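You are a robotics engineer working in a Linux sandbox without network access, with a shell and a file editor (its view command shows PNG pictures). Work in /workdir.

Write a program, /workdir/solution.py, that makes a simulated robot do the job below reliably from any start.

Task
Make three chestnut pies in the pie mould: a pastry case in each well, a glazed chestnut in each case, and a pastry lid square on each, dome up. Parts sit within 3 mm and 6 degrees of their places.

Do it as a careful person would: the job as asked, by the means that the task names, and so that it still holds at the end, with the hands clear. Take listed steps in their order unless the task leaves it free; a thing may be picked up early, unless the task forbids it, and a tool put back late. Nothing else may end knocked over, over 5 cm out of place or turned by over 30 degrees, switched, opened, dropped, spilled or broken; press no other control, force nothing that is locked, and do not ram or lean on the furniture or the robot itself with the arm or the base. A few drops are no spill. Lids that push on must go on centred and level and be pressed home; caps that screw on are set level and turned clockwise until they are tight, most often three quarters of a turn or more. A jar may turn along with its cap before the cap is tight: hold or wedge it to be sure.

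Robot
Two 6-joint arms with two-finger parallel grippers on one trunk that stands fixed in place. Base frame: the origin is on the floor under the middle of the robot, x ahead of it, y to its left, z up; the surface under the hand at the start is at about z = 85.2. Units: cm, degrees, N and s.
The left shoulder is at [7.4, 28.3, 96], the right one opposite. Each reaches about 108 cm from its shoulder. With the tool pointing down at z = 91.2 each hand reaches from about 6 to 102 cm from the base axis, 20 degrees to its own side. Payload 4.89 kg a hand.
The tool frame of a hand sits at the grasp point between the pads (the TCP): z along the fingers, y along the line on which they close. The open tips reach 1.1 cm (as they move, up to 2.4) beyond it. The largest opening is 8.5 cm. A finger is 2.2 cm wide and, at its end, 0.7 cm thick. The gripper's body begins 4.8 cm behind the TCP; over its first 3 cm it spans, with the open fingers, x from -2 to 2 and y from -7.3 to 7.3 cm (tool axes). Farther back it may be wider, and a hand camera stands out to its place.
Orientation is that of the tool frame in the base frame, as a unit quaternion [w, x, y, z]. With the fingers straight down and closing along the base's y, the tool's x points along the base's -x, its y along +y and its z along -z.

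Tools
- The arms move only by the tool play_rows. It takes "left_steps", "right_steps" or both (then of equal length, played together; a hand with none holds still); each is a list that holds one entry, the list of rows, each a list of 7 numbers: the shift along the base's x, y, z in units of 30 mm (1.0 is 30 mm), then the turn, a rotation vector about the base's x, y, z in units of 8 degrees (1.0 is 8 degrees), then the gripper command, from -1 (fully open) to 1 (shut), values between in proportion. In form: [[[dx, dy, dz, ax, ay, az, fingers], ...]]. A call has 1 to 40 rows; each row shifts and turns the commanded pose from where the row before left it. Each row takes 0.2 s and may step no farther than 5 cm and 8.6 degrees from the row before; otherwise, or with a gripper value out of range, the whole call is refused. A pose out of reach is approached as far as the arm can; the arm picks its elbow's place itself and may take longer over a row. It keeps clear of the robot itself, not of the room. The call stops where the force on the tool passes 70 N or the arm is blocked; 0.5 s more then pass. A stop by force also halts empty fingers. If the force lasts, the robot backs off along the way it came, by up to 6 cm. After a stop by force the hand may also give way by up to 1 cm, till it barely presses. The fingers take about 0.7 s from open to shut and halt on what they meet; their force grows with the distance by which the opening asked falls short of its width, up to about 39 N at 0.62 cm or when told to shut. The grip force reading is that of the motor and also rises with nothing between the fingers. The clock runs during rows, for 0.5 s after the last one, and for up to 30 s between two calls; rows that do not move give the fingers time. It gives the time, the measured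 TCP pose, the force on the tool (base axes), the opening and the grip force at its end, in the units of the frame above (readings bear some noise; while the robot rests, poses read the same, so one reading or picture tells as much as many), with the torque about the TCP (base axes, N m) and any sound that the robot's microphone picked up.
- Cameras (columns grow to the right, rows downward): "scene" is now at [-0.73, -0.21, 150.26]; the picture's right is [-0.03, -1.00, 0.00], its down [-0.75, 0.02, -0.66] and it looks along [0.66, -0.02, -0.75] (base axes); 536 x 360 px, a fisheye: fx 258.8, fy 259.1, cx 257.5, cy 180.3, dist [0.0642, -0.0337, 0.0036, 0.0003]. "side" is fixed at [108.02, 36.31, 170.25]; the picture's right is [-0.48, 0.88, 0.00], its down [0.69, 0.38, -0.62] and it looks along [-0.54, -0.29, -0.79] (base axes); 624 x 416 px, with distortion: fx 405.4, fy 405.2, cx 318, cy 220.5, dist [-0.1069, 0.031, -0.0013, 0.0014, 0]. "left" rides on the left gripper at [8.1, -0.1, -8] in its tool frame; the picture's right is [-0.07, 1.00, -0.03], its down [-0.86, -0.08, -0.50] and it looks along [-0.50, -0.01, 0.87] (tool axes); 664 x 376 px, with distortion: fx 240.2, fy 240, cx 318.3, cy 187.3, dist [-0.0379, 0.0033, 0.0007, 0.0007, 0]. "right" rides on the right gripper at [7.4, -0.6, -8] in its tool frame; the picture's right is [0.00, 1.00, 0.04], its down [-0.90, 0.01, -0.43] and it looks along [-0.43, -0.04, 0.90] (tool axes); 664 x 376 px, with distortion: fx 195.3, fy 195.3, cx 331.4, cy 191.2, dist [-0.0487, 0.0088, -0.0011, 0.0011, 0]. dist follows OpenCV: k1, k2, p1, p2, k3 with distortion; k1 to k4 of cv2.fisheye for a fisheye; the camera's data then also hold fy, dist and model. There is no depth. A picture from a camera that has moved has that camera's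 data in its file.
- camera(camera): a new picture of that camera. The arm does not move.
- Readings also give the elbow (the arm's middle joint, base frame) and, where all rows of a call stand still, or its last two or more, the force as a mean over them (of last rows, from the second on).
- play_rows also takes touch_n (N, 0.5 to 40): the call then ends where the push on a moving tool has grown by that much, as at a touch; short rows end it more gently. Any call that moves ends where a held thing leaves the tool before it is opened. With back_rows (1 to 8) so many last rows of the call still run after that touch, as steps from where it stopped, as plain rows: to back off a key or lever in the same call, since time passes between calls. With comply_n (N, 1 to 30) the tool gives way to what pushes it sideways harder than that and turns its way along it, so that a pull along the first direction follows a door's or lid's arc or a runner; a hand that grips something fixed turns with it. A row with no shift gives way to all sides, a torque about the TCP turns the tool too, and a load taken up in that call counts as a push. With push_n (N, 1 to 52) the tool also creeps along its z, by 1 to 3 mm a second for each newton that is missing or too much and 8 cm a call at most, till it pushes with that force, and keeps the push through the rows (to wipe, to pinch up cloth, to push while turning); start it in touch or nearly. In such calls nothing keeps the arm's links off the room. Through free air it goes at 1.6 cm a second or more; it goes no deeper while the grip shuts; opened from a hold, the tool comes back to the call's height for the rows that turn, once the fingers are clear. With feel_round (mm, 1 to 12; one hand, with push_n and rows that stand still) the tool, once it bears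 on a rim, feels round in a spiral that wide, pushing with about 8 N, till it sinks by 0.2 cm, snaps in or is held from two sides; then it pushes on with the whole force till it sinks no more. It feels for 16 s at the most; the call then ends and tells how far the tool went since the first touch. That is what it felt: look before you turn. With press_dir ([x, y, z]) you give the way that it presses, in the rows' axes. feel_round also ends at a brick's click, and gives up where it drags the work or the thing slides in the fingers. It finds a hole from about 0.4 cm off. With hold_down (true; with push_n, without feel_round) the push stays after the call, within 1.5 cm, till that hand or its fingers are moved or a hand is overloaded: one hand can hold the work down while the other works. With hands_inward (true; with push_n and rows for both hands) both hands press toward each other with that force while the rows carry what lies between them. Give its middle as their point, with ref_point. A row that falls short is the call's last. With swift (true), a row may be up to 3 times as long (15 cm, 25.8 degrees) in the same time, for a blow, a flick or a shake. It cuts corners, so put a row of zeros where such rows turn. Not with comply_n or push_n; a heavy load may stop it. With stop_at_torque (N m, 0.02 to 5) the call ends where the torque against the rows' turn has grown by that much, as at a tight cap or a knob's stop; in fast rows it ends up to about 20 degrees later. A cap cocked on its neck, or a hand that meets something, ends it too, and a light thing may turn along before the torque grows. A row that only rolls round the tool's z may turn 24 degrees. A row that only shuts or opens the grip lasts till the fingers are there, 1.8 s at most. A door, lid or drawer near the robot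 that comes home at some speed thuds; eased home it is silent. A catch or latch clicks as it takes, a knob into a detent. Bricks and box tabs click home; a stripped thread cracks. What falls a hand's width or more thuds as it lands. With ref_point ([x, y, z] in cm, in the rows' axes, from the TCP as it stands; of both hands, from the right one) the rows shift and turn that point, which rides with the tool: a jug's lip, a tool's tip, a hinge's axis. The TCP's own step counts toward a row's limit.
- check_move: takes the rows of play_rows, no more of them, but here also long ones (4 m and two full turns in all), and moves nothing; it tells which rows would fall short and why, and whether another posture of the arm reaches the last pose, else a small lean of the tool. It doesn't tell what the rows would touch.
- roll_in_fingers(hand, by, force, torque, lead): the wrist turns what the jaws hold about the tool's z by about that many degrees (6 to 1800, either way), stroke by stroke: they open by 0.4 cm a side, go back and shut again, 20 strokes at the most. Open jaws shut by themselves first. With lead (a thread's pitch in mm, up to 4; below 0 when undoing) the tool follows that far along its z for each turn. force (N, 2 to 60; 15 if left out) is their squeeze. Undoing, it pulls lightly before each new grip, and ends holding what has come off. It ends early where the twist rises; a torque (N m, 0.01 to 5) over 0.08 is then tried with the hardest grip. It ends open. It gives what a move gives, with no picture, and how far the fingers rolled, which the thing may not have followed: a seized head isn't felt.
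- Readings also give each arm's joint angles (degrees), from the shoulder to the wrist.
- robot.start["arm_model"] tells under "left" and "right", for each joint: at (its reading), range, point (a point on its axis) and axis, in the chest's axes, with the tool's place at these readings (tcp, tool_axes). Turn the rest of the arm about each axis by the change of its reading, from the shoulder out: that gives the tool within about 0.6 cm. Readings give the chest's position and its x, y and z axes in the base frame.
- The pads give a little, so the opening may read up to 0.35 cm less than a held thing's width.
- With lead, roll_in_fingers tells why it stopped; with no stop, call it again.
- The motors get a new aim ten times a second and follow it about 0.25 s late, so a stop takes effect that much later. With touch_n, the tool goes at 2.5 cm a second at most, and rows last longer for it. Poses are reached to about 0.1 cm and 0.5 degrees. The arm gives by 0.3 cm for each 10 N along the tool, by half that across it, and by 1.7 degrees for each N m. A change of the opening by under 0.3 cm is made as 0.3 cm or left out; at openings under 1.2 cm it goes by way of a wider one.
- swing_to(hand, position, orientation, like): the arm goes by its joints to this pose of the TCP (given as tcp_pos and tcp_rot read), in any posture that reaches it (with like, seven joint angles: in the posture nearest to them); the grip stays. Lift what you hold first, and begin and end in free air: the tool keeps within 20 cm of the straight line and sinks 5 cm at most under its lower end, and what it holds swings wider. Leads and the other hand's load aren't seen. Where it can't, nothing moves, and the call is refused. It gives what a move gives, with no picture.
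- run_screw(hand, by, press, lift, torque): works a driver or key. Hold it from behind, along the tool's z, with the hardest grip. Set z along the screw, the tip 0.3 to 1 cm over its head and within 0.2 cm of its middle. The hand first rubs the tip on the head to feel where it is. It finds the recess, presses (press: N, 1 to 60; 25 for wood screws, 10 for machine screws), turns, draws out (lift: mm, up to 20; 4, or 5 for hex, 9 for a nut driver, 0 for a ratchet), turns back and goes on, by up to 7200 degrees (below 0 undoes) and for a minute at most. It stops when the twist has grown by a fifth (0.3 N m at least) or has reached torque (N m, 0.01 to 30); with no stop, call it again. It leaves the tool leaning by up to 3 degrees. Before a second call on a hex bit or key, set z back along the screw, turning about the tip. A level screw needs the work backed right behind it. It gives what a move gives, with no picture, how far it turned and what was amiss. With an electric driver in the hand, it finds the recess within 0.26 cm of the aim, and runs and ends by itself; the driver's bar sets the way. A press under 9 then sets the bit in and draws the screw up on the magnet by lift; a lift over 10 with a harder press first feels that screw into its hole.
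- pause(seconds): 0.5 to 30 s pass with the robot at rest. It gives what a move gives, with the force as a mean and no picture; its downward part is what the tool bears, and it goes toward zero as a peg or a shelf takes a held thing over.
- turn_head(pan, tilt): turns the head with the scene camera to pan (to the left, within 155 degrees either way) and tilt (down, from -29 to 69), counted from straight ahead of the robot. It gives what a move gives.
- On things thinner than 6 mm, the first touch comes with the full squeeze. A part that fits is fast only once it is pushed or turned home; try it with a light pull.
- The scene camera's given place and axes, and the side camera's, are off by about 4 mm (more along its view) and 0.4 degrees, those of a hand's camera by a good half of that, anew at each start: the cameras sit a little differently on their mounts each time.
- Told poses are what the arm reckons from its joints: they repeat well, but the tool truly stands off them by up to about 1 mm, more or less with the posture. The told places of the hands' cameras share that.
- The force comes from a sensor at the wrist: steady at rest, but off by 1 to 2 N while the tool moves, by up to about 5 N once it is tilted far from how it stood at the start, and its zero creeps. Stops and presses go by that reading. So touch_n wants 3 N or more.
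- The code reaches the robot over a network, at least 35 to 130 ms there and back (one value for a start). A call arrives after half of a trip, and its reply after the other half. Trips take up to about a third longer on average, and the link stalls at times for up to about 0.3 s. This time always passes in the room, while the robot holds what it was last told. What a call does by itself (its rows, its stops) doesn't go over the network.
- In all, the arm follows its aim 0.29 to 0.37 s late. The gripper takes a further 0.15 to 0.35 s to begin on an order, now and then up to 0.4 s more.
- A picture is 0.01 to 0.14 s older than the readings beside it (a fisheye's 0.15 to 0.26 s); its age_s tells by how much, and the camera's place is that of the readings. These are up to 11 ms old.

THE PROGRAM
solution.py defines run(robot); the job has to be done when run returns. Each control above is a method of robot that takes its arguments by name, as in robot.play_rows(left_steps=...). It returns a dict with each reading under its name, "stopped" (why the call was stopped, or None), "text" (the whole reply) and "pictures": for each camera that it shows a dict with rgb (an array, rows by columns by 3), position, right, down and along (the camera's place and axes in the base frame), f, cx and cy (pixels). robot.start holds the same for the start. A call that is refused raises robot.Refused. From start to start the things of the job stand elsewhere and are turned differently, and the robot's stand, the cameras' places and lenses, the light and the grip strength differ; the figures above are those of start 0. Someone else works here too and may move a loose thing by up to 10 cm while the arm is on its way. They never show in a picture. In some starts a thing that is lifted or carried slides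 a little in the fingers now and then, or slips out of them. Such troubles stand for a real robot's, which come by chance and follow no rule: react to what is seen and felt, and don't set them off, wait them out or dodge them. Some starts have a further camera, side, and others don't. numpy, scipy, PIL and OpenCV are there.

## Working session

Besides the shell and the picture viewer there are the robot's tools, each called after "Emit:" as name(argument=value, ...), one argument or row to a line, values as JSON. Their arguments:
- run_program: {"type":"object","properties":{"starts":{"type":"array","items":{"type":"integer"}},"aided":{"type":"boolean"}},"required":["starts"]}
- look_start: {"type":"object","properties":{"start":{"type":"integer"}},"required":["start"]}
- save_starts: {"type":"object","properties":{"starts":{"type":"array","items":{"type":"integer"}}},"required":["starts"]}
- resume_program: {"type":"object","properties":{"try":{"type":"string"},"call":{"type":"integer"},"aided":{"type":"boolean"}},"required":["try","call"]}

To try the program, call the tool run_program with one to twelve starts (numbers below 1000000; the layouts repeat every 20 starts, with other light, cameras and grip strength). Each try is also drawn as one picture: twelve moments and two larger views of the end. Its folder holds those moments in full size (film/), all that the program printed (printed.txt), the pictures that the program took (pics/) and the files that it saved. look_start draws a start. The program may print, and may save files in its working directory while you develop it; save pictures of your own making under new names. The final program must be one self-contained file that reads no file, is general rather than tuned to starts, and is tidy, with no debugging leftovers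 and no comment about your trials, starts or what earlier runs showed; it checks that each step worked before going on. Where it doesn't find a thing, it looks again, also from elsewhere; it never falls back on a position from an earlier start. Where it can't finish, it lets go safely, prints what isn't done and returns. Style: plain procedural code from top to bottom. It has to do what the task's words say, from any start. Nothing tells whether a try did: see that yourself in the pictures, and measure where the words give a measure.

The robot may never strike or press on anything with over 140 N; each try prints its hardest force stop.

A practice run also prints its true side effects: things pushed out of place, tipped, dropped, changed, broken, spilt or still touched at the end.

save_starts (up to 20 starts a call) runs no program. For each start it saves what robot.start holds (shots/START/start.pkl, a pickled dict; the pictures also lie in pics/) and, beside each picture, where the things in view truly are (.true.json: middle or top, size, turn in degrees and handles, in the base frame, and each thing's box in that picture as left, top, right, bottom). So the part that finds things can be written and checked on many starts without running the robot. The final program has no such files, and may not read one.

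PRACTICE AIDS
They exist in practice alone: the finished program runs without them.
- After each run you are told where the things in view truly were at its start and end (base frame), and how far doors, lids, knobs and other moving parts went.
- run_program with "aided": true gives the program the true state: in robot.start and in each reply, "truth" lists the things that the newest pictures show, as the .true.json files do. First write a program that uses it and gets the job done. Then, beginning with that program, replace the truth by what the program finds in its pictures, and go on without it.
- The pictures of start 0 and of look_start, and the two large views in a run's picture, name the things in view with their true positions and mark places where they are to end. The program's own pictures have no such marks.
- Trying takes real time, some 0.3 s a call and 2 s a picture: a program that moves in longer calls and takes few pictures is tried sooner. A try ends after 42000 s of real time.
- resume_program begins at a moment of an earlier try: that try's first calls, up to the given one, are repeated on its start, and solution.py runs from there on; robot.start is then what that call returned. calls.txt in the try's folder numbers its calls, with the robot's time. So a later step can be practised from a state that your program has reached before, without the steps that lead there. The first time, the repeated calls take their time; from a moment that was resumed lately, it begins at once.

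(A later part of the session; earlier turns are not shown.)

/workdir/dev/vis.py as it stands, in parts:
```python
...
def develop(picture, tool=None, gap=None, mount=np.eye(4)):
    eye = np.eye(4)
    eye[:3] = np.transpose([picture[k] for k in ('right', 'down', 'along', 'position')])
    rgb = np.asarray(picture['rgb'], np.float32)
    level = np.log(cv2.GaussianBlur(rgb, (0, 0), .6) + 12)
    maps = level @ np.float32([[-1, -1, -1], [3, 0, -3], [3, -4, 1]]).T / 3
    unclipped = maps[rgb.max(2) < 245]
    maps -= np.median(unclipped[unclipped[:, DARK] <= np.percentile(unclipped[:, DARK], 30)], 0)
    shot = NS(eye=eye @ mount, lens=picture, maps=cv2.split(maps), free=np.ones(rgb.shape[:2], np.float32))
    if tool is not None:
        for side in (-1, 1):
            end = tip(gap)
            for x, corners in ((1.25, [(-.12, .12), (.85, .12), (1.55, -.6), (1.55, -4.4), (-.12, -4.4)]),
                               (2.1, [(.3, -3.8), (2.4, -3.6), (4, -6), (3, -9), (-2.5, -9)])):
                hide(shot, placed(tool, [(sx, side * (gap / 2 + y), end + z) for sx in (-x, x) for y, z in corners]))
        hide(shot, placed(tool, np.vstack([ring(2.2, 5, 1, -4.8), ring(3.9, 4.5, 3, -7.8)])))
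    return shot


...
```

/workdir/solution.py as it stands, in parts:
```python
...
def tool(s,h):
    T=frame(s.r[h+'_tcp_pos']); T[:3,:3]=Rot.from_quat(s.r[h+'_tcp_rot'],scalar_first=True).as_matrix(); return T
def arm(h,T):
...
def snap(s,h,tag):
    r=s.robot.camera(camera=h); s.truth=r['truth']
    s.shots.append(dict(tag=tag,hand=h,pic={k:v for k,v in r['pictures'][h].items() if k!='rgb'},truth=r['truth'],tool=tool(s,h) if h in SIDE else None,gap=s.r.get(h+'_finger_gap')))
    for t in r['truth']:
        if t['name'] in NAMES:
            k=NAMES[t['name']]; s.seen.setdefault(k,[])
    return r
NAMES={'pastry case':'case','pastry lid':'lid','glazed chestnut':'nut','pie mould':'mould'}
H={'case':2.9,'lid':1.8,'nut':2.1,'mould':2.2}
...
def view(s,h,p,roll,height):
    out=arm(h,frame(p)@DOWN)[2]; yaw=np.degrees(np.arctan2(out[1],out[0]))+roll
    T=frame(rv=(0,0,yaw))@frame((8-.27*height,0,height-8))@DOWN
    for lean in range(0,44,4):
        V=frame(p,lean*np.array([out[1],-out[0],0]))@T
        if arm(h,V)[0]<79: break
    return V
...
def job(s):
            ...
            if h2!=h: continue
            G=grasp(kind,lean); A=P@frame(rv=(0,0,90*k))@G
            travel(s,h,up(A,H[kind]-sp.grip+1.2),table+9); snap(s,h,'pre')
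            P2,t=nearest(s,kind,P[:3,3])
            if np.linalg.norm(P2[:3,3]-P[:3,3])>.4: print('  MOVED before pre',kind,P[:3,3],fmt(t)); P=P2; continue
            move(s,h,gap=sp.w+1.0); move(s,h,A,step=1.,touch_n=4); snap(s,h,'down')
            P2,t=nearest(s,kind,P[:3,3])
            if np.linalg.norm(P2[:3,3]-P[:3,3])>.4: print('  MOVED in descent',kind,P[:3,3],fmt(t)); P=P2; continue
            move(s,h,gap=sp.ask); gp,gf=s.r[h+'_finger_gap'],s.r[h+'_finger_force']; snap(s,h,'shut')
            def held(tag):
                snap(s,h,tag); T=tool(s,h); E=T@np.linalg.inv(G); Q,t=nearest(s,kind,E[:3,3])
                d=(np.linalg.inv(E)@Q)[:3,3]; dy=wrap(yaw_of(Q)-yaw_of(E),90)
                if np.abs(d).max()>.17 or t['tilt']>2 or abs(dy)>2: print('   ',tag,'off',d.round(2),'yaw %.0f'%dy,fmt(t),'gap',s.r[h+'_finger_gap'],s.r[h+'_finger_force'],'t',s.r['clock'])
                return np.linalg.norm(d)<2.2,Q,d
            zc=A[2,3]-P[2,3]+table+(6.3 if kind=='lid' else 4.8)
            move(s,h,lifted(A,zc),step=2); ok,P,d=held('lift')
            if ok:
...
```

```bash
cd /workdir; cat > dev/main.py <<'EOF'
"""Make three chestnut pies in the pie mould: the cases, then the chestnuts, then the lids.

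Poses are 4 x 4 matrices in the base frame (cm, degrees); a thing's origin is the middle of its
underside. Things are spotted by colour and measured by fitting their shape to the picture's edges.
"""
from types import SimpleNamespace as Record

import cv2
import numpy as np
from numpy.linalg import inv, norm
from scipy.spatial.transform import Rotation


# ---------------------------------------------------------------- geometry

def frame(shift=(0, 0, 0), turn=(0, 0, 0)):
    pose = np.eye(4)
    pose[:3, :3] = Rotation.from_rotvec(turn, degrees=True).as_matrix()
    pose[:3, 3] = shift
    return pose


def spin(yaw):
    return frame(turn=(0, 0, yaw))


def raised(pose, by):
    return frame((0, 0, by)) @ pose


def turn_of(pose):
    return Rotation.from_matrix(pose[:3, :3]).as_rotvec(degrees=True)


def yaw_of(pose):
    return np.degrees(np.arctan2(pose[1, 0] - pose[0, 1], pose[0, 0] + pose[1, 1]))


def tilt_of(pose):
    return np.degrees(np.arccos(np.clip(pose[2, 2], -1, 1)))


def levelled(pose):
    return frame(pose[:3, 3]) @ spin(yaw_of(pose))


def apart(a, b):
    """Distance between two poses as seen from above."""
    return norm(a[:2, 3] - b[:2, 3])


def wrap(angle, period=360):
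    return (angle + period / 2) % period - period / 2


def placed(pose, points):
    return np.asarray(points, float) @ pose[:3, :3].T + pose[:3, 3]


def moved(pose, shape):
    return [(placed(pose, points), tint) for points, tint in shape]


def ring(half_x, half_y, corner, z):
    """Points round a level rectangle with rounded corners."""
    angle = np.radians(np.arange(4)[:, None] * 90 + np.linspace(0, 90, 7))
    x = np.array([[1], [-1], [-1], [1]]) * (half_x - corner) + corner * np.cos(angle)
    y = np.array([[1], [1], [-1], [-1]]) * (half_y - corner) + corner * np.sin(angle)
    return np.c_[x.ravel(), y.ravel(), np.full(x.size, z)]


def squares(*levels):
    """A body of rounded squares, each given as half width, corner radius and height."""
    return np.vstack([ring(half, half, corner, z) for half, corner, z in levels])


def ovals(*slices):
    """A chestnut's body of upright ovals, each given as its place along y and its half width."""
    angle = np.radians(np.arange(0, 360, 15))
    rise = np.sin(angle) * np.where(angle < np.pi, .87, .72)
    return np.vstack([np.c_[half * np.cos(angle), np.full(angle.size, y), np.maximum(0, .79 + half * rise)]
                      for y, half in slices])


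# ---------------------------------------------------------------- the things and the robot

# A shape is a list of convex bodies, each with the tint that sets it off from what is around it.
# The first is the thing's outline, the others are marks within it.
DARK, WARM, RED, ANY = range(4)
WELL_PITCH, MOULD_TOP, CASE_HEIGHT = 8.2, 2.2, 2.9
RIM = (2.88, .96, 2.28), (2.89, .96, 2.79), (2.79, .86, CASE_HEIGHT)
MOUTH = squares((2.24, .59, CASE_HEIGHT)), DARK
SLIT = (.59, -.1, 1.8), (1.56, -.1, 1.61), (1.56, .1, 1.61), (.59, .1, 1.8)
SHAPES = {
    'mould': [(ring(12.48, 4.29, .8, MOULD_TOP), ANY)],
    'well': [(squares((2.7, .78, MOULD_TOP)), DARK)],
    'dish': [(squares((6.9, 6.89, 1.7)), ANY)],
    'case': [(squares((2.08, .57, 0), *RIM), WARM), MOUTH],
    'seated case': [(squares((2.64, .6, 1.8), *RIM), WARM), MOUTH],
    'lid': [(squares((2.81, 1, 0), (2.94, 1, .32), (2.9, .9, .62)), WARM)]
           + [(placed(spin(yaw), SLIT), DARK) for yaw in (45, 135, 225, 315)],
    'chestnut': [(ovals((-1.34, .59), (-1.23, 1.01), (-.92, 1.34), (-.5, 1.46),
                        (.02, 1.41), (.58, 1.16), (1.07, .77), (1.38, .29)), RED)],
}

# wide, shut: the openings for going round a part and for holding it; grip: the fingertips' height
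# on it. Over the counter: seat and carry, of its underside; floor, the lowest for the fingertips.
PARTS = {
    'case': Record(width=5.76, wide=6.6, shut=5.0, grip=1.9, seat=.4, carry=5, floor=2.3, yaws=(0, 30, 60)),
    'chestnut': Record(width=2.9, wide=3.6, shut=2.65, grip=.6, seat=.8, carry=4.8, floor=2.75,
                       yaws=range(0, 360, 45)),
    'lid': Record(width=5.76, wide=6.6, shut=5.0, grip=.15, seat=3.3, carry=5.9, floor=3.38, yaws=(0, 30, 60)),
}
SHIFT_LIMIT, TURN_LIMIT = .16, 3.5
COUNTER_GUESS = 85.2

SIDE = {'left': 1, 'right': -1}
DOWN = np.diag([-1.0, 1, -1, 1])
OPEN, REACH, OUT_OF_REACH = 8.5, 81, 1000
QUARTERS = (0, 90, 180, 270)
LEANS = range(-25, 26, 5)


def tip(gap):
    """How far the fingertips reach beyond the TCP at this opening."""
    return np.sqrt(5.75 ** 2 - (gap / 2 - .55) ** 2) - 3.27


def fingertips(tool, gap):
    return placed(tool, [(x, side * (gap / 2 + y), tip(gap))
                         for side in (-1, 1) for x in (-1.1, 0, 1.1) for y in (0, .7)])


def posture(hand, tool):
    """The arm's stretch, the wrist's angle and the direction in which the arm points."""
    wrist = tool[:3, 3] - 24.2 * tool[:3, 2] - (6, 42 * SIDE[hand], 96)
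    heading = np.arctan2(wrist[1], wrist[0]) + SIDE[hand] * np.arcsin(min(1, 13.4 / norm(wrist[:2])))
    outward = np.array([np.cos(heading), np.sin(heading), 0])
    link = np.cross(tool[:3, 2], (-outward[1], outward[0], 0))
    wrist -= 10 * link / norm(link)
    return np.hypot(wrist @ outward, wrist[2]), wrap(yaw_of(tool @ DOWN) - np.degrees(heading)), outward


def effort(hand, tool):
    stretch, twist, _ = posture(hand, raised(tool, 3.5))
    barred = stretch > REACH or abs(twist) > 140 or abs(yaw_of(tool @ DOWN)) > 165
    return OUT_OF_REACH * barred + .3 * max(0, stretch - 72) + abs(twist) / 100


# ---------------------------------------------------------------- pictures

def project(shot, points):
    seen = placed(inv(shot.eye), points)
    x, y = (seen[..., axis] / np.maximum(seen[..., 2], 1e-3) for axis in (0, 1))
    lens, k, r2 = shot.lens, shot.lens['dist'], x * x + y * y
    if lens.get('model') == 'fisheye':
        r = np.sqrt(r2) + 1e-9
        gain = np.arctan(r) * np.polyval([*k[3::-1], 1], np.arctan(r) ** 2) / r
        u, v = x * gain, y * gain
    else:
        gain = np.polyval([k[4], k[1], k[0], 1], np.minimum(r2, 6))
        u = x * gain + (r2 < 6) * (2 * k[2] * x * y + k[3] * (r2 + 2 * x * x))
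        v = y * gain + (r2 < 6) * (2 * k[3] * x * y + k[2] * (r2 + 2 * y * y))
    return np.stack([lens['f'] * u + lens['cx'], lens['fy'] * v + lens['cy']], -1).astype(np.float32)


def sample(image, pixels):
    return cv2.remap(image, pixels.astype(np.float32), None, cv2.INTER_LINEAR)


def hide(shot, points):
    """Leave what lies behind this convex body out of all measurements."""
    pixels = np.clip(project(shot, points), -3000, 3000).round().astype(np.int32)
    cv2.fillConvexPoly(shot.free, cv2.convexHull(pixels), 0)


def hide_gripper(shot, tool, gap):
    pad = 1.25, [(-.12, .12), (.85, .12), (1.55, -.6), (1.55, -4.4), (-.12, -4.4)]
    links = 2.1, [(.3, -3.8), (2.4, -3.6), (4, -6), (3, -9), (-2.5, -9)]
    for side in (-1, 1):
        for half, corners in (pad, links):
            hide(shot, placed(tool, [(x, side * (gap / 2 + y), tip(gap) + z)
                                     for x in (-half, half) for y, z in corners]))
    hide(shot, placed(tool, np.vstack([ring(2.2, 5, 1, -4.8), ring(3.9, 4.5, 3, -7.8)])))


def develop(picture):
    """Maps of darkness, warmth and redness, each counted from the bright counter's colour."""
    eye = np.eye(4)
    eye[:3] = np.transpose([picture[key] for key in ('right', 'down', 'along', 'position')])
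    rgb = np.asarray(picture['rgb'], np.float32)
    maps = np.log(cv2.GaussianBlur(rgb, (0, 0), .6) + 12) @ np.float32([[-1, -1, -1], [3, 0, -3], [3, -4, 1]]).T / 3
    unclipped = maps[rgb.max(2) < 245]
    maps -= np.median(unclipped[unclipped[:, DARK] <= np.percentile(unclipped[:, DARK], 30)], 0)
    return Record(eye=eye, lens=picture, maps=cv2.split(maps), free=np.ones(rgb.shape[:2], np.float32))


# ---------------------------------------------------------------- measuring

WIDE = (1, .8, .6, .45, .3, .22, .16, .16)
NARROW = WIDE[3:]


def edges(shot, body, tint, window):
    """For points round the body's outline, find the picture's edge within window cm across it."""
    rim = cv2.convexHull(project(shot, body), returnPoints=False)[:, 0]
    loop = body[np.r_[rim, rim[0]]]
    run = np.r_[0, np.cumsum(norm(np.diff(project(shot, loop), axis=0), axis=1))]
    length = norm(np.diff(loop, axis=0), axis=1).sum()
    stations = np.linspace(0, run[-1], int(np.clip(6 * length, 4, 30 + 1.8 * length)), endpoint=False)
    points = np.transpose([np.interp(stations, run, column) for column in loop.T])
    pixels = project(shot, points)
    along = np.roll(pixels, -1, 0) - np.roll(pixels, 1, 0)
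    normal = along[:, ::-1] * (1, -1) / (norm(along, axis=1)[:, None] + 1e-9)
    normal *= np.sign(np.sum(normal * (pixels - pixels.mean(0))))
    slope = np.sum((project(shot, points[:, None] + .05 * np.eye(3)) - pixels[:, None]) * normal[:, None], 2) / .05

    span = np.clip(window * norm(slope, axis=1), 1.6, 24)
    steps = np.arange(-int(2 * span.max()) - 4, int(2 * span.max()) + 5) / 2
    lines = pixels[:, None] + steps[:, None] * normal[:, None]
    free = sample(shot.free, lines) > .99
    profile = sample(shot.maps[DARK if tint == ANY else tint], lines)
    profile = (np.roll(profile, 1, 0) + 2 * profile + np.roll(profile, -1, 0)) / 4
    drop = (profile[:, :-4] - profile[:, 4:]) * (free[:, :-4] & free[:, 4:]) / .08
    if tint == ANY:
        drop = abs(drop)

    before, here, after, steps = drop[:, :-2], drop[:, 1:-1], drop[:, 2:], steps[3:-3]
    offside = (steps / span[:, None]) ** 2
    merit = np.sqrt(np.clip(here, 0, 4)) * (here >= before) * (here > after) * (1 - offside / 1.5) * (offside < 1)
    pick = np.arange(len(points)), merit.argmax(1)
    miss = steps[pick[1]] + np.clip((after - before)[pick] / (4 * (2 * here - before - after)[pick] + 1e-9), -.25, .25)
    weight = np.clip(1.5 * here[pick] - .3, 0, 1) * (merit[pick] > 0) * np.clip(1 - (miss / span) ** 2, 0, 1) ** 2
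    return Record(points=points, slope=slope, miss=miss, weight=weight, seen=free[:, free.shape[1] // 2 + 3])


def fit(shots, shape, guess, slack, windows=WIDE):
    """Move the shape from the guess onto the edges in the shots.

    slack tells how far it is likely to shift along and turn about its own axes; six more numbers
    let the camera shift and turn on its mount as well. outer and inner are the shares of the
    outline and of the marks that found an edge, seen is the share of the outline in view.
    """
    slack = np.asarray(slack) + 1e-4
    change, pose, eyes = np.zeros(len(slack)), guess, [shot.eye for shot in shots]
    for window in windows:
        stiffness, pull = np.diag(slack ** -2), -change / slack ** 2
        tally = np.zeros((len(shape), 3))
        for shot in shots:
            movers = [(1, pose), (-1, shot.eye)][:len(slack) // 6]
            for index, (body, tint) in enumerate(moved(pose, shape)):
                edge = edges(shot, body, tint, window)
                effect = np.hstack([sign * lever @ mover[:3, :3] for sign, mover in movers for lever in
                                    (edge.slope, np.radians(np.cross(edge.points - mover[:3, 3], edge.slope)))])
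                weight = edge.weight / (12 * window) ** 2
                stiffness += effect.T @ (effect * weight[:, None])
                pull += effect.T @ (edge.miss * weight)
                tally[index] += edge.weight[edge.seen].sum(), edge.seen.sum(), len(edge.seen)
        change += np.linalg.solve(stiffness, pull)
        pose = guess @ frame(change[:3], change[3:6])
        mount = frame(change[6:9], change[9:]) if len(slack) > 6 else np.eye(4)
        for shot, eye in zip(shots, eyes):
            shot.eye = eye @ mount
    outline, marks = tally[0], tally[1:].sum(0)
    outer = outline[0] / max(1, outline[1])
    inner = marks[0] / max(1, marks[1]) if len(shape) > 1 else outer
    return Record(pose=pose, mount=mount, outer=outer, inner=inner, seen=outline[1] / outline[2])


def quality(found):
    return found.outer + found.inner


def sure(found):
    return found.outer > .45 and found.inner > .6 and found.seen > .6


# ---------------------------------------------------------------- spotting

CELL = .25


def top_view(shot, middle, radius, z):
    """The picture's maps laid out on the level plane at height z."""
    steps = np.arange(-radius, radius + CELL / 2, CELL)
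    grid = np.stack(np.broadcast_arrays(middle[0] + steps, middle[1] + steps[:, None], z), -1)
    pixels = project(shot, grid)
    return grid, [sample(layer * shot.free, pixels) for layer in shot.maps]


def band_mean(image, inner, outer):
    steps = np.arange(-round(outer / CELL), round(outer / CELL) + 1) * CELL
    distance = np.hypot(steps, steps[:, None])
    kernel = ((distance >= inner) & (distance <= outer)).astype(np.float32)
    return cv2.filter2D(image, -1, kernel / kernel.sum())


def peaks(score, least, spacing, most):
    tops = np.argwhere((score >= cv2.dilate(score, np.ones((5, 5)))) & (score > least))
    found = []
    for cell in tops[np.argsort(-score[tuple(tops.T)])][:200]:
        if all(norm(cell - other) * CELL > spacing for other in found):
            found.append(tuple(cell))
    return found[:most]


def spot_parts(shot, kind, around, radius, slack, shape=None):
    """Fit the part to each patch of its colour and size near a pose; the best fit comes first."""
    part, shape, middle = PARTS[kind], shape or SHAPES[kind], around[:3, 3]
    body, tint = shape[0]
    grid, maps = top_view(shot, middle, radius + 6, middle[2] + body[:, 2].mean())
    mask = np.clip((maps[tint] - .09) / .08, 0, 1)
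    score = band_mean(mask, 0, .43 * part.width) - band_mean(mask, .62 * part.width, .88 * part.width)
    score[norm(grid[..., :2] - middle[:2], axis=2) > radius] = 0
    found = [max((fit([shot], shape, frame([*grid[cell][:2], middle[2]]) @ spin(yaw), slack) for yaw in part.yaws),
                 key=quality) for cell in peaks(score, .5, part.width / 2, 12)]
    return sorted(found, key=quality, reverse=True)


def spot_mould(shot, shape, around, radius, slack):
    """Find three dark or pastry-coloured wells in a row and fit the mould to them."""
    middle = around[:3, 3]
    grid, maps = top_view(shot, middle, radius + 13, middle[2] + MOULD_TOP)
    well = -1
    for layer in (maps[DARK], 2 * maps[WARM]):
        border = band_mean(layer, 3.3, 4)
        unevenness = np.sqrt(abs(band_mean(layer ** 2, 3.3, 4) - border ** 2))
        well = np.maximum(well, band_mean(layer, 0, 2.2) - border - unevenness)
    yaws, rows = np.arange(0, 180, 4), []
    for yaw in yaws:
        shift = spin(yaw)[:2, 0] * WELL_PITCH / CELL
        rows.append(np.min([cv2.warpAffine(well, np.c_[np.eye(2), k * shift], well.shape) for k in (-1, 0, 1)], 0))
    rows = np.dstack(rows)
    found = [fit([shot], shape, frame([*grid[cell][:2], middle[2]]) @ spin(yaws[rows[cell].argmax()] + half), slack)
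             for cell in peaks(rows.max(2), .05, 2, 4) for half in (0, 180)]
    return max((f for f in found if f.inner > .7 and f.outer > .2), key=lambda f: f.inner, default=None)


def spot_dish(shot, chestnut, counter):
    """The middle of the dish that this chestnut lies in, if it lies in one."""
    grid, maps = top_view(shot, chestnut[:3, 3], 14, counter + 1.7)
    score = band_mean(np.minimum(np.hypot(*np.gradient(maps[DARK])), .06), 6.7, 7.05)
    score[norm(grid[..., :2] - chestnut[:2, 3], axis=2) > 5.8] = 0
    for cell in peaks(score, 0, 1, 3):
        found = fit([shot], SHAPES['dish'], frame([*grid[cell][:2], counter]), (1, 1, 0, 0, 0, 0), (.5, .4, .4))
        if found.outer > .5:
            return found.pose
    return None


# ---------------------------------------------------------------- moving

def tool(job):
    pose = frame(job.readings[job.hand + '_tcp_pos'])
    pose[:3, :3] = Rotation.from_quat(np.roll(job.readings[job.hand + '_tcp_rot'], -1)).as_matrix()
    return pose


def counter(job):
    return job.counters.get(job.hand, job.mould[2, 3])


def split(pose):
    """A tool pose as position, yaw and lean; the arm moves along straight lines in these."""
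    yaw = yaw_of(pose @ DOWN)
    return np.r_[pose[:3, 3], yaw, turn_of(pose @ DOWN @ spin(-yaw))]


def join(values):
    return frame(values[:3], values[4:]) @ spin(values[3]) @ DOWN


def play(job, steps, **options):
    """Play steps (shift and turn) with the working hand; gives the reason for a stop, or None."""
    rows = [[*map(float, step / np.repeat((3, 8), 3)), 1 - 2 * float(job.gap) / OPEN] for step in steps]
    for first in range(0, len(rows), 40):
        reply = job.robot.play_rows(**{job.hand + '_steps': [rows[first:first + 40]]}, **options)
        job.readings.update(reply)
        if reply['stopped']:
            job.aim = job.stopped_at = tool(job)
            return reply['stopped']
    return None


def grip(job, gap):
    job.gap = gap
    if play(job, np.zeros((2, 6))):
        play(job, np.zeros((2, 6)))


def move(job, goal, pace=4, feel=False):
    """Ease to the goal at up to pace cm a row. With feel, a touch ends the move and gives False."""
    for _ in range(3):
        start, way = split(job.aim), split(goal) - split(job.aim)
        count = int(1 + 1.55 * max(norm(way[:3]) / pace, (abs(way[3]) + norm(way[4:])) / 8.2))
        path = [job.aim]
        for t in np.arange(1, count + 1) / count:
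            pose = join(start + way * (3 * t ** 2 - 2 * t ** 3))
            stretch, _, outward = posture(job.hand, pose)
            pose[:3, 3] -= 1.1 * max(0, stretch - REACH) * outward
            path.append(pose)
        steps = [np.r_[(b - a)[:3, 3], turn_of(b @ inv(a))] for a, b in zip(path, path[1:])]
        stop = play(job, steps, **({'touch_n': 4} if feel else {}))
        if not stop:
            job.aim = join(.7 * split(path[-1]) + .3 * split(tool(job)))
            return True
        if 'left the tool' not in stop:
            break
    if not feel:
        raise RuntimeError(stop)
    return False


def travel(job, goal):
    """Go to the goal by way of a height that is clear of everything on the counter."""
    for pose in (job.aim, goal):
        missing = counter(job) + 8.5 - pose[2, 3]
        if missing > .2:
            move(job, raised(pose, missing))
    move(job, goal)


def park(job):
    if not job.parked:
        move(job, raised(job.aim, max(0, counter(job) + 20 - job.aim[2, 3])))
        job.gap = OPEN
        move(job, frame((40, 58 * SIDE[job.hand], counter(job) + 31)) @ DOWN)
        job.parked = True


def use(job, hand):
    """Work with this hand from now on, the other one being out of the way."""
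    if hand != job.hand:
        park(job)
        job.hand = hand
        job.aim = tool(job)
    job.parked = False


# ---------------------------------------------------------------- looking

def snap(job):
    shot = develop(job.robot.camera(camera=job.hand)['pictures'][job.hand])
    shot.eye = shot.eye @ job.mounts[job.hand]
    hide_gripper(shot, tool(job), job.readings[job.hand + '_finger_gap'])
    return shot


def look(job, target, height, yaws=None, roll=0):
    """Take a picture from above the target, with the first of the yaws that needs the least lean."""
    outward = posture(job.hand, levelled(target) @ DOWN)[2]
    yaws = yaws or [np.degrees(np.arctan2(outward[1], outward[0])) + roll]
    views = [frame(target[:3, 3], lean * np.array([outward[1], -outward[0], 0])) @ spin(yaw)
             @ frame((8 - .27 * height, 0, height - 8)) @ DOWN for lean in range(0, 44, 4) for yaw in yaws]
    travel(job, next((view for view in views if effort(job.hand, view) < OUT_OF_REACH), views[-len(yaws)]))
    return snap(job)


def overviews(job):
    """Pictures of the whole workplace: from the head, then from one hand position after another."""
    park(job)
    yield develop(job.robot.camera(camera='scene')['pictures']['scene'])
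    for x, y in ((40, 45), (70, 45), (70, 10), (40, 10), (40, -25), (70, -25)):
        use(job, 'left' if y > 0 else 'right')
        yield look(job, frame((x, y, counter(job))), 42)


def seat(job, well, kind=None, follow=.5):
    """Where a part belongs; one that goes in or on a case follows that share of the case's offset."""
    place = np.array([WELL_PITCH * (well - 1), 0, PARTS[kind].seat if kind else 0])
    if kind in ('chestnut', 'lid'):
        place[:2] += follow * (job.wells[well]['case'][:2, 3] - place[:2])
    return job.mould @ frame(place)


def mould_shape(job, without=None):
    """The mould as it looks with what has been put into it."""
    shape = list(SHAPES['mould'])
    for well, content in enumerate(job.wells):
        if well == without:
            continue
        if 'lid' in content:
            shape += moved(content['lid'], SHAPES['lid'])
        elif 'case' in content:
            shape += moved(content['case'], SHAPES['seated case'])
        else:
            shape += moved(inv(job.mould) @ seat(job, well), SHAPES['well'])
    return shape


def track_mould(job, shot, without=None):
    """Bring the mould's pose up to date; False if the shot doesn't show it where it was."""
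    found = fit([shot], mould_shape(job, without), job.mould, (.3, .3, 0, 0, 0, .5), NARROW)
    if found.inner > .65:
        job.mould = found.pose
    return found.inner > .65


def find_mould(job):
    for shot in overviews(job):
        found = spot_mould(shot, mould_shape(job), job.mould, 50, (2, 2, 1, 0, 0, 10))
        if found:
            job.mould = found.pose
            return
    raise RuntimeError('the mould is nowhere to be seen')


def follow_mould(job):
    """Find the mould again near where it was."""
    for height, roll in ((28, 0), (38, 0), (38, -60), (38, 60)):
        shot = look(job, job.mould, height, roll=roll)
        found = spot_mould(shot, mould_shape(job), job.mould, 14, (2, 2, job.hand not in job.counters, 0, 0, 10))
        if found:
            same_way = abs(wrap(yaw_of(found.pose) - yaw_of(job.mould))) < 90
            job.mould = found.pose @ spin(0 if same_way else 180)
            return shot
    raise RuntimeError('the mould is not where it was')


def calibrate(job):
    """Learn how the hand's camera sits from views of the mould, and the counter's height by a touch on it."""
    shots = [follow_mould(job)]
    shots += [look(job, job.mould, height, roll=roll) for height, roll in ((22, -80), (17, 0), (22, 80))]
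    found = fit(shots, mould_shape(job), job.mould, (2, 2, 1, 0, 0, 10, .3, .3, .3, .25, .25, .25))
    if found.inner < .75:
        raise RuntimeError('the views of the mould do not agree')
    job.mould, gap = found.pose, 6.8
    _, astride = min(((effort(job.hand, pose) + abs(lean), pose) for well in range(3) for yaw in QUARTERS
                      for lean in LEANS for pose in [seat(job, well) @ spin(yaw) @ hand_on(MOULD_TOP, gap, lean)]),
                     key=lambda option: option[0])
    job.gap = gap
    travel(job, raised(astride, .9))
    if move(job, raised(astride, -1.1), pace=.1, feel=True):
        raise RuntimeError('the fingers did not meet the mould')
    error = fingertips(tool(job), gap)[:, 2].min() - MOULD_TOP - job.mould[2, 3]
    job.mould = raised(job.mould, error)
    job.counters[job.hand] = job.mould[2, 3]
    job.mounts[job.hand] = job.mounts[job.hand] @ found.mount @ inv(shots[2].eye) @ raised(shots[2].eye, error)


# ---------------------------------------------------------------- planning

def hand_on(height, gap, lean):
    """The tool in a thing's frame, with the fingertips at this height, leaning about their closing line."""
    return frame((0, 0, height), (0, lean, 0)) @ frame((0, 0, tip(gap))) @ DOWN


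def crowding(job, hand, gap, others):
    """How deep the open fingers would reach into other things, a margin included."""
    backs = placed(hand, [(x, side * (gap / 2 + y), tip(gap) - z)
                          for side in (-1, 1) for x in (-1.1, 0, 1.1) for y, z in ((.7, 0), (1.4, .7))])
    depth = 0
    for body in others + [points for points, _ in moved(job.mould, mould_shape(job))]:
        outline = cv2.convexHull(body[:, :2].astype(np.float32))
        depth += max([0] + [cv2.pointPolygonTest(outline, (x, y), True) + .3
                            for x, y, z in backs.tolist() if z < body[:, 2].max()])
    return depth


def best_put(job, hand, kind, hold, wells):
    """Cost, well and quarter turn for setting a part down; from beside the mould the camera sees most."""
    return min((effort(hand, raised(seat(job, well), max(2, PARTS[kind].seat)) @ spin(yaw) @ hold)
                + (0 if yaw % 180 else 4), well, yaw) for well in wells for yaw in QUARTERS)


def plan(job, hand, kind, pose, wells, others=()):
    """The easiest way for this hand to take the part to one of the wells."""
    part, options = PARTS[kind], []
    for lean in LEANS:
        hold = hand_on(max(part.grip, .12 + 1.1 * np.sin(np.radians(abs(lean)))), part.shut, lean)
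        put, well, _ = best_put(job, hand, kind, hold, wells)
        for yaw in QUARTERS:
            take = pose @ spin(yaw) @ hold
            cost = put + effort(hand, take) + .8 * abs(lean) + 10 * abs(take[2, 1])
            cost += 10 * crowding(job, take, part.wide, list(others))
            if kind == 'chestnut' and yaw % 180 == 0:
                cost += 12
            options.append(Record(cost=cost, hand=hand, pose=pose, yaw=yaw, hold=hold, well=well))
    return min(options, key=lambda option: option.cost)


def open_wells(job, kind):
    return [well for well, content in enumerate(job.wells) if len(content) == list(PARTS).index(kind)]


# ---------------------------------------------------------------- handling

def loose_slack(kind):
    return (2, 2, .5, 0, 0, 40) if kind == 'chestnut' else (2, 2, .8, 10, 10, 40)


def settled(pose):
    return levelled(pose) if tilt_of(pose) < 3 else pose


def holding(job, kind):
    if kind == 'chestnut':
        return job.readings[job.hand + '_finger_gap'] > job.gap + .06
    return job.readings[job.hand + '_finger_force'] > 1


def close_on(job, kind, hand):
    """Go down round the part and take hold of it."""
    part = PARTS[kind]
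    grip(job, part.wide)
    move(job, hand @ frame((0, 0, -1.7)), pace=1.5)
    if not move(job, hand, pace=.25, feel=True) and norm((tool(job) - hand)[:3, 3]) > .35:
        raise RuntimeError(f'the fingers met something on the way to a {kind}')
    grip(job, part.shut)
    if kind == 'chestnut' and not holding(job, kind):
        grip(job, part.shut - .3)


def set_down(job, kind, hand):
    """Lower the held part until it is there or touches, and let go of it."""
    travel(job, raised(hand, 2))
    move(job, hand, pace=.25, feel=True)
    grip(job, PARTS[kind].wide)
    job.taken_at = None


def draw_inward(job, chestnut, dish):
    """Shift a chestnut away from the dish's wall, with the fingers closing along the wall."""
    outward = (chestnut - dish)[:3, 3] * (1, 1, 0) / apart(chestnut, dish)
    along = frame(chestnut[:3, 3] - .5 * outward) @ spin(np.degrees(np.arctan2(outward[1], outward[0])))
    part = PARTS['chestnut']
    _, yaw, lean = min((effort(job.hand, along @ spin(yaw) @ hand_on(part.grip, part.shut, lean)) + abs(lean), yaw, lean)
                       for yaw in (0, 180) for lean in LEANS)
    close_on(job, 'chestnut', along @ spin(yaw) @ hand_on(part.grip + .1, part.shut, lean))
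    move(job, frame(-(apart(chestnut, dish) - 2.2) * outward + (0, 0, .1)) @ job.aim, pace=.5)
    grip(job, part.wide)


def pick(job, kind, way, shot):
    """Look again from just above the part and take it; False if it has to be looked for anew."""
    part = PARTS[kind]
    hand = way.pose @ spin(way.yaw) @ way.hold
    travel(job, raised(hand, max(2.4, counter(job) + 6.6 - hand[2, 3])))
    close = snap(job)
    found = fit([shot, close], SHAPES[kind], way.pose, loose_slack(kind))
    if not sure(found) or not sure(fit([close], SHAPES[kind], found.pose, np.zeros(6), [.25])):
        return False
    hand = settled(found.pose) @ spin(way.yaw) @ way.hold
    dish = spot_dish(shot, found.pose, counter(job)) if kind == 'chestnut' else None
    if dish is not None and norm((fingertips(hand, part.wide) - dish[:3, 3])[:, :2], axis=1).max() > 5.8:
        draw_inward(job, found.pose, dish)
        return False
    close_on(job, kind, hand)
    job.taken_at = job.stopped_at = hand
    return True


def in_hand(job, kind, way, shot):
    """The tool in the held part's frame, as the shot shows it; None if it shows no such part."""
    squeeze = 1 if kind == 'chestnut' else job.readings[job.hand + '_finger_gap'] / PARTS[kind].width
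    shape = moved(np.diag([1, squeeze, 1, 1]) @ spin(-way.yaw), SHAPES[kind])
    slack = (.4, .1, .25, 0, 0, 4) if kind == 'chestnut' else (.4, .1, .25, 2, 6, 2)
    guess = tool(job) @ inv(way.hold)
    found = max((fit([shot], shape, guess @ frame((x, 0, z)), slack, NARROW)
                 for x in (0, -.5, .5) for z in (0, -.4)), key=quality)
    hide(shot, placed(found.pose, 1.05 * shape[0][0]))
    return inv(found.pose) @ tool(job) if found.outer > .35 and found.inner > .5 else None


def place(job, kind, way):
    """Carry the held part over its well, see how it hangs and set it in; False if it didn't get there."""
    part = PARTS[kind]
    height = counter(job) + part.carry + way.hold[2, 3]
    move(job, raised(job.aim, max(1.5, height - job.aim[2, 3])), pace=1.5)
    for _ in range(3):
        cost, _, yaw = best_put(job, job.hand, kind, way.hold, [way.well])
        if cost >= OUT_OF_REACH or not holding(job, kind):
            break
        move(job, raised(seat(job, way.well, kind), part.carry - part.seat) @ spin(yaw) @ way.hold, pace=3)
        shot = snap(job)
        hold = in_hand(job, kind, way, shot)
        if hold is None or not holding(job, kind):
            break
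        if not track_mould(job, shot):
            follow_mould(job)
            continue
        if kind == 'chestnut':
            hand = seat(job, way.well, kind, follow=1) @ spin(yaw) @ frame(((hold - way.hold)[0, 3], 0, 0)) @ way.hold
        else:
            hand = seat(job, way.well, kind) @ spin(yaw) @ hold
        gap = job.readings[job.hand + '_finger_gap']
        hand = raised(hand, max(0, counter(job) + part.floor - fingertips(hand, gap)[:, 2].min()))
        move(job, raised(hand, 2.1 if kind == 'case' else .9), pace=1)
        move(job, hand, pace=.25 if kind == 'case' else .1, feel=True)
        if kind == 'chestnut':
            grip(job, min(3.1, gap + .25))
            grip(job, 2.7)
        else:
            grip(job, part.wide - .2)
        job.taken_at = None
        move(job, raised(job.aim, 2.5), pace=1)
        return True
    if holding(job, kind):
        job.stopped_at = job.taken_at
        set_down(job, kind, job.taken_at)
    job.taken_at = None
    return False


def inspect(job, kind, well):
    """Measure from above how the part lies in its well; None unless it lies flat at its seat's height."""
    yaws = sorted((wrap(yaw_of(job.mould) + yaw) for yaw in QUARTERS),
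                  key=lambda yaw: abs(yaw - yaw_of(job.aim @ DOWN)))
    for _ in range(2):
        shot = look(job, raised(seat(job, well), 3), 15, yaws)
        if track_mould(job, shot, without=well):
            break
        follow_mould(job)
    flat = (1, 1, 0, 0, 0, 40)
    if kind == 'chestnut':
        case = fit([shot], SHAPES['seated case'], job.mould @ job.wells[well]['case'], flat, NARROW)
        if sure(case):
            job.wells[well]['case'] = inv(job.mould) @ case.pose
    shape, target = SHAPES['seated case' if kind == 'case' else kind], seat(job, well, kind)
    for found in spot_parts(shot, kind, target, 2.5, flat, shape):
        if kind == 'chestnut':
            return found.pose if found.outer > .3 and apart(found.pose, target) < 1.2 else None
        free = fit([shot], shape, found.pose, (1, 1, .5, 8, 8, 20))
        if sure(free) and abs(free.pose[2, 3] - target[2, 3]) < .45 and tilt_of(free.pose) < 4.5:
            return found.pose
    return None


def nudge(job, well, chestnut, further):
    """Push the chestnut toward the middle with the back of one finger, the other being outside the case.

    further holds, for each side, how much of a push from there has been seen to go for nothing.
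    """
    case, target = job.mould @ job.wells[well]['case'], seat(job, well, 'chestnut')
    side = max(QUARTERS, key=lambda yaw: (inv(target @ spin(yaw)) @ chestnut)[0, 3])
    axes = frame(case[:3, 3]) @ spin(yaw_of(job.mould) + side)
    offset = (inv(target @ spin(side)) @ chestnut)[0, 3]
    further[side] = min(further[side] + offset, .6) if side in further else .15
    depth = CASE_HEIGHT - .95
    body = placed(inv(axes) @ chestnut, SHAPES['chestnut'][0][0])
    end = max(.3, body[body[:, 2] > depth - .05, 0].max() - offset - further[side])
    gap = max(1.4, 2.3 - end)
    _, yaw, lean = min((effort(job.hand, axes @ frame((2.8, 0, 0)) @ spin(yaw) @ hand_on(depth, gap, lean)) + abs(lean),
                        yaw, lean) for yaw in (90, 270) for lean in LEANS)
    begin, finish = (axes @ frame((back + .7 + gap / 2, 0, 0)) @ spin(yaw) @ hand_on(depth, gap, lean)
                     for back in (1.4, end))
    job.gap = gap
    travel(job, raised(begin, 1.3))
    move(job, begin, pace=.12, feel=True)
    move(job, finish, pace=.12, feel=True)
    move(job, raised(begin, 1.5), pace=.5)


def check(job, kind, well, shift_limit):
    """See that the part sits at its place, centring a chestnut, and enter it as done if so."""
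    pose, further = inspect(job, kind, well), {}
    for _ in range(8 if kind == 'chestnut' else 0):
        if pose is None or apart(pose, seat(job, well, kind)) < SHIFT_LIMIT:
            break
        nudge(job, well, pose, further)
        pose = inspect(job, kind, well)
    if pose is None:
        return False
    square = abs(wrap(yaw_of(pose) - yaw_of(job.mould), 90)) < TURN_LIMIT
    if kind == 'chestnut' or square and apart(pose, seat(job, well, kind)) < shift_limit:
        job.wells[well][kind] = inv(job.mould) @ pose
    return kind in job.wells[well]


# ---------------------------------------------------------------- the job

def sightings(job, kind):
    """Lists of places at which a loose part may lie: one for each overview, and the mould itself."""
    for count, shot in enumerate(overviews(job)):
        found = spot_parts(shot, kind, raised(job.mould, .5), 55, (2, 2, 0, 0, 0, 40))
        likeness = [f.inner if kind == 'case' else f.outer - .2 for f in found]
        yield [Record(pose=f.pose, likeness=like) for f, like in zip(found, likeness) if like > .2 and f.outer > .33
               and (abs((inv(job.mould) @ f.pose)[:2, 3]) > (13, 5)).any()]
        if count == 0:
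            yield [Record(pose=raised(seat(job, well), .5), likeness=1) for well in range(3)]


def bring(job, kind, spots, shift_limit):
    """Take a close look at the likeliest of the spots and bring a part from there to a well."""
    wells = open_wells(job, kind)
    best = max(spot.likeness for spot in spots)
    _, index, hand = min((plan(job, hand, kind, spot.pose, wells).cost + 5 * (hand != job.hand)
                          + 5 * (hand not in job.counters), index, hand)
                         for index, spot in enumerate(spots) if spot.likeness > best - .15 for hand in SIDE)
    use(job, hand)
    if hand not in job.counters:
        calibrate(job)
    job.mould[2, 3] = counter(job)
    spot = spots.pop(index)
    travel(job, raised(job.aim, max(0, counter(job) + 8.5 - job.aim[2, 3])))
    job.gap = OPEN
    shot = look(job, spot.pose, 21)
    near = [(name, settled(found.pose)) for name in PARTS
            for found in spot_parts(shot, name, spot.pose, 14, loose_slack(name)) if sure(found)]
    ways = []
    for name, pose in near:
        under = [well for well in range(3) if apart(pose, seat(job, well)) < 2]
        if name == kind and all(well in wells for well in under):
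            others = [placed(other, SHAPES[what][0][0]) for what, other in near if apart(other, pose) > 2]
            ways.append(plan(job, hand, kind, pose, under or wells, others))
    way = min(ways, key=lambda way: way.cost + .3 * apart(way.pose, spot.pose), default=None)
    if way is None:
        return
    spots[:] = [other for other in spots if all(apart(other.pose, seen.pose) > 2.5 for seen in ways)]
    spots += [Record(pose=frame([*seen.pose[:2, 3], counter(job) + .5]) @ spin(yaw_of(seen.pose)), likeness=1)
              for seen in sorted(ways, key=lambda seen: seen is way)]
    in_well = apart(way.pose, seat(job, way.well)) < 1.2
    if not (in_well and check(job, kind, way.well, shift_limit)):
        if way.cost >= OUT_OF_REACH or not pick(job, kind, way, shot):
            return
        arrived = place(job, kind, way)
        spots[-1].pose[:2, 3] = (seat(job, way.well) if arrived else job.stopped_at)[:2, 3]
        spots[-1].likeness = 2
        if not (arrived and check(job, kind, way.well, shift_limit)):
            return
    spots.pop()


def fill(job, kind):
    """Give each well that is ready for it a part of this kind."""
    spots, search, failures = [], sightings(job, kind), 0
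    while open_wells(job, kind) and failures < 25:
        wanted = len(open_wells(job, kind))
        try:
            while spots == []:
                spots = next(search, None)
            if spots is None:
                return
            bring(job, kind, spots, SHIFT_LIMIT if failures < 4 else .27)
        except (RuntimeError, job.robot.Refused) as trouble:
            print('trying again:', trouble)
            if job.taken_at is not None:
                set_down(job, kind, job.taken_at)
        failures += 1
        if len(open_wells(job, kind)) < wanted:
            search, failures = sightings(job, kind), 0


def run(robot):
    job = Record(robot=robot, readings=dict(robot.start), hand=None, parked=True, gap=OPEN, aim=None,
                 taken_at=None, stopped_at=None, mounts={hand: np.eye(4) for hand in SIDE}, counters={},
                 mould=frame((60, 10, COUNTER_GUESS)), wells=[{}, {}, {}])
    try:
        use(job, 'right')
        use(job, 'left')
        find_mould(job)
        for kind in PARTS:
            fill(job, kind)
    except (RuntimeError, robot.Refused) as trouble:
        print('giving up:', trouble)
    park(job)
    for well, content in enumerate(job.wells):
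        for kind in PARTS:
            if kind not in content:
                print(f'not done: no {kind} at its place in well {well + 1}')
            elif apart(job.mould @ content[kind], seat(job, well, kind)) > .3:
                print(f'not done: the {kind} in well {well + 1} is off its place')
EOF
cat > dev/dbg.py <<'EOF'


# ---- development wrappers
import os, pickle, functools, traceback
np.set_printoptions(precision=2, suppress=True, linewidth=170)
_D = Record(n=0, shots=[], job=None, log=open('log.txt', 'w'), ev=[])
def _fmt(v):
    if isinstance(v, np.ndarray) and v.shape == (4, 4):
        T = v if v[2, 2] > 0 else v @ DOWN
        return '<%.2f %.2f %.2f y%.1f t%.1f>' % (*v[:3, 3], yaw_of(T), tilt_of(T))
    if isinstance(v, Record):
        if hasattr(v, 'outer'): return '%s o%.2f i%.2f s%.2f' % (_fmt(v.pose), v.outer, v.inner, v.seen)
        if hasattr(v, 'cost'): return 'way(%s c%.0f %s q%d lean%.0f w%d)' % (v.hand, v.cost, _fmt(v.pose), v.yaw, tilt_of(v.hold @ DOWN), v.well)
        if hasattr(v, 'likeness'): return '(%.0f %.0f %.2f)' % (*v.pose[:2, 3], v.likeness)
        return ''
    if isinstance(v, list): return '[' + ', '.join(_fmt(x) for x in v if not isinstance(x, tuple)) + ']'
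    if isinstance(v, tuple): return ''
    return str(v)
def _log(*a): print('%.0f' % _D.job.readings['clock'], *a, file=_D.log, flush=True)
def _wrap(name):
    f = globals()[name]
    def g(*a, **k):
        if name in ('bring', 'pick', 'place', 'nudge', 'draw_inward', 'set_down', 'calibrate', 'follow_mould'): _log(name.upper(), *[_fmt(x) for x in a])
        if name in ('nudge', 'draw_inward', 'set_down', 'follow_mould', 'bring'): _D.ev.append({'bring': a[1][:2] if name == 'bring' else ''}.get(name, name[:4].upper()))
        r = f(*a, **k); j = _D.job
        if name in ('spot_parts', 'spot_mould', 'spot_dish', 'pick', 'place', 'check'):
            if not (name == 'spot_parts' and not r): _log('  ', name, a[1] if name == 'spot_parts' else '', '->', _fmt(r))
            if name in ('pick', 'place', 'check') and not r: _D.ev.append('!' + name)
        if name == 'in_hand': _log('   in_hand', _fmt(a[2].hold @ inv(r)) if r is not None else None, _fmt(_D.best), j.readings[j.hand + '_finger_gap'], j.readings[j.hand + '_finger_force'])
        if name == 'track_mould': _log('   track', r, _fmt(_D.last))
        if name == 'calibrate': _log('   calibrated', _fmt(j.mould), j.mounts[j.hand][:3, 3], _fmt(_D.last))
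        if name == 'inspect': _log('   inspect', a[1:], _fmt(inv(seat(j, a[2])) @ r) if r is not None else None, _fmt(_D.last))
        if name == 'grip': _log('   grip %.2f' % a[1], j.readings[j.hand + '_finger_gap'], j.readings[j.hand + '_finger_force'], j.readings[j.hand + '_ft_force'], _fmt(tool(j)))
        if name == 'play' and r: _log('   STOP', r[:70], j.readings[j.hand + '_ft_force'], _fmt(tool(j))); _D.ev.append('slip' if 'left the tool' in r else 'touch')
        if name == 'fit':
            _D.last = r
            if _D.best is None or quality(r) > quality(_D.best): _D.best = r
        return r
    globals()[name] = g
for _n in 'bring pick place nudge draw_inward set_down calibrate follow_mould spot_parts spot_mould spot_dish check in_hand track_mould inspect grip play fit'.split(): _wrap(_n)
_use, _run = use, run
def use(job, hand): _D.job = job; _use(job, hand)
def run(robot):
    d = '/workdir/data/' + os.path.basename(os.getcwd()); os.makedirs(d, exist_ok=True)
    def camera(camera):
        r = robot.camera(camera=camera); p = r['pictures'][camera]; j = _D.job; _D.best = None
        cv2.imwrite('%s/%03d.png' % (d, len(_D.shots)), p['rgb'][..., ::-1])
        tag = [f.name for f in traceback.extract_stack() if f.name not in ('g', 'camera', 'snap', 'look', '<listcomp>')][-1]
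        _log('  pic', len(_D.shots), tag)
        _D.shots.append(dict(tag=tag, hand=camera, pic={k: v for k, v in p.items() if k != 'rgb'}, truth=r.get('truth'), tool=tool(j), gap=j.readings[j.hand + '_finger_gap'], mount=j.mounts.get(camera), mould=j.mould.copy(), wells=[dict(w) for w in j.wells]))
        pickle.dump(_D.shots, open(d + '/shots.pkl', 'wb'))
        return r
    _run(Record(start=robot.start, Refused=robot.Refused, play_rows=robot.play_rows, pause=robot.pause, camera=camera))
    print(' '.join(_D.ev))
    j = _D.job
    print(' | '.join(' '.join('%.2f,%.2f' % tuple((j.mould @ T - seat(j, i))[:2, 3]) for T in w.values()) for i, w in enumerate(j.wells)))
EOF
cat dev/main.py dev/dbg.py > solution.py; python -c "import ast;ast.parse(open('solution.py').read())"; python -m pyflakes dev/main.py 2>&1 | head
```

```text
python3.13: No module named pyflakes
```

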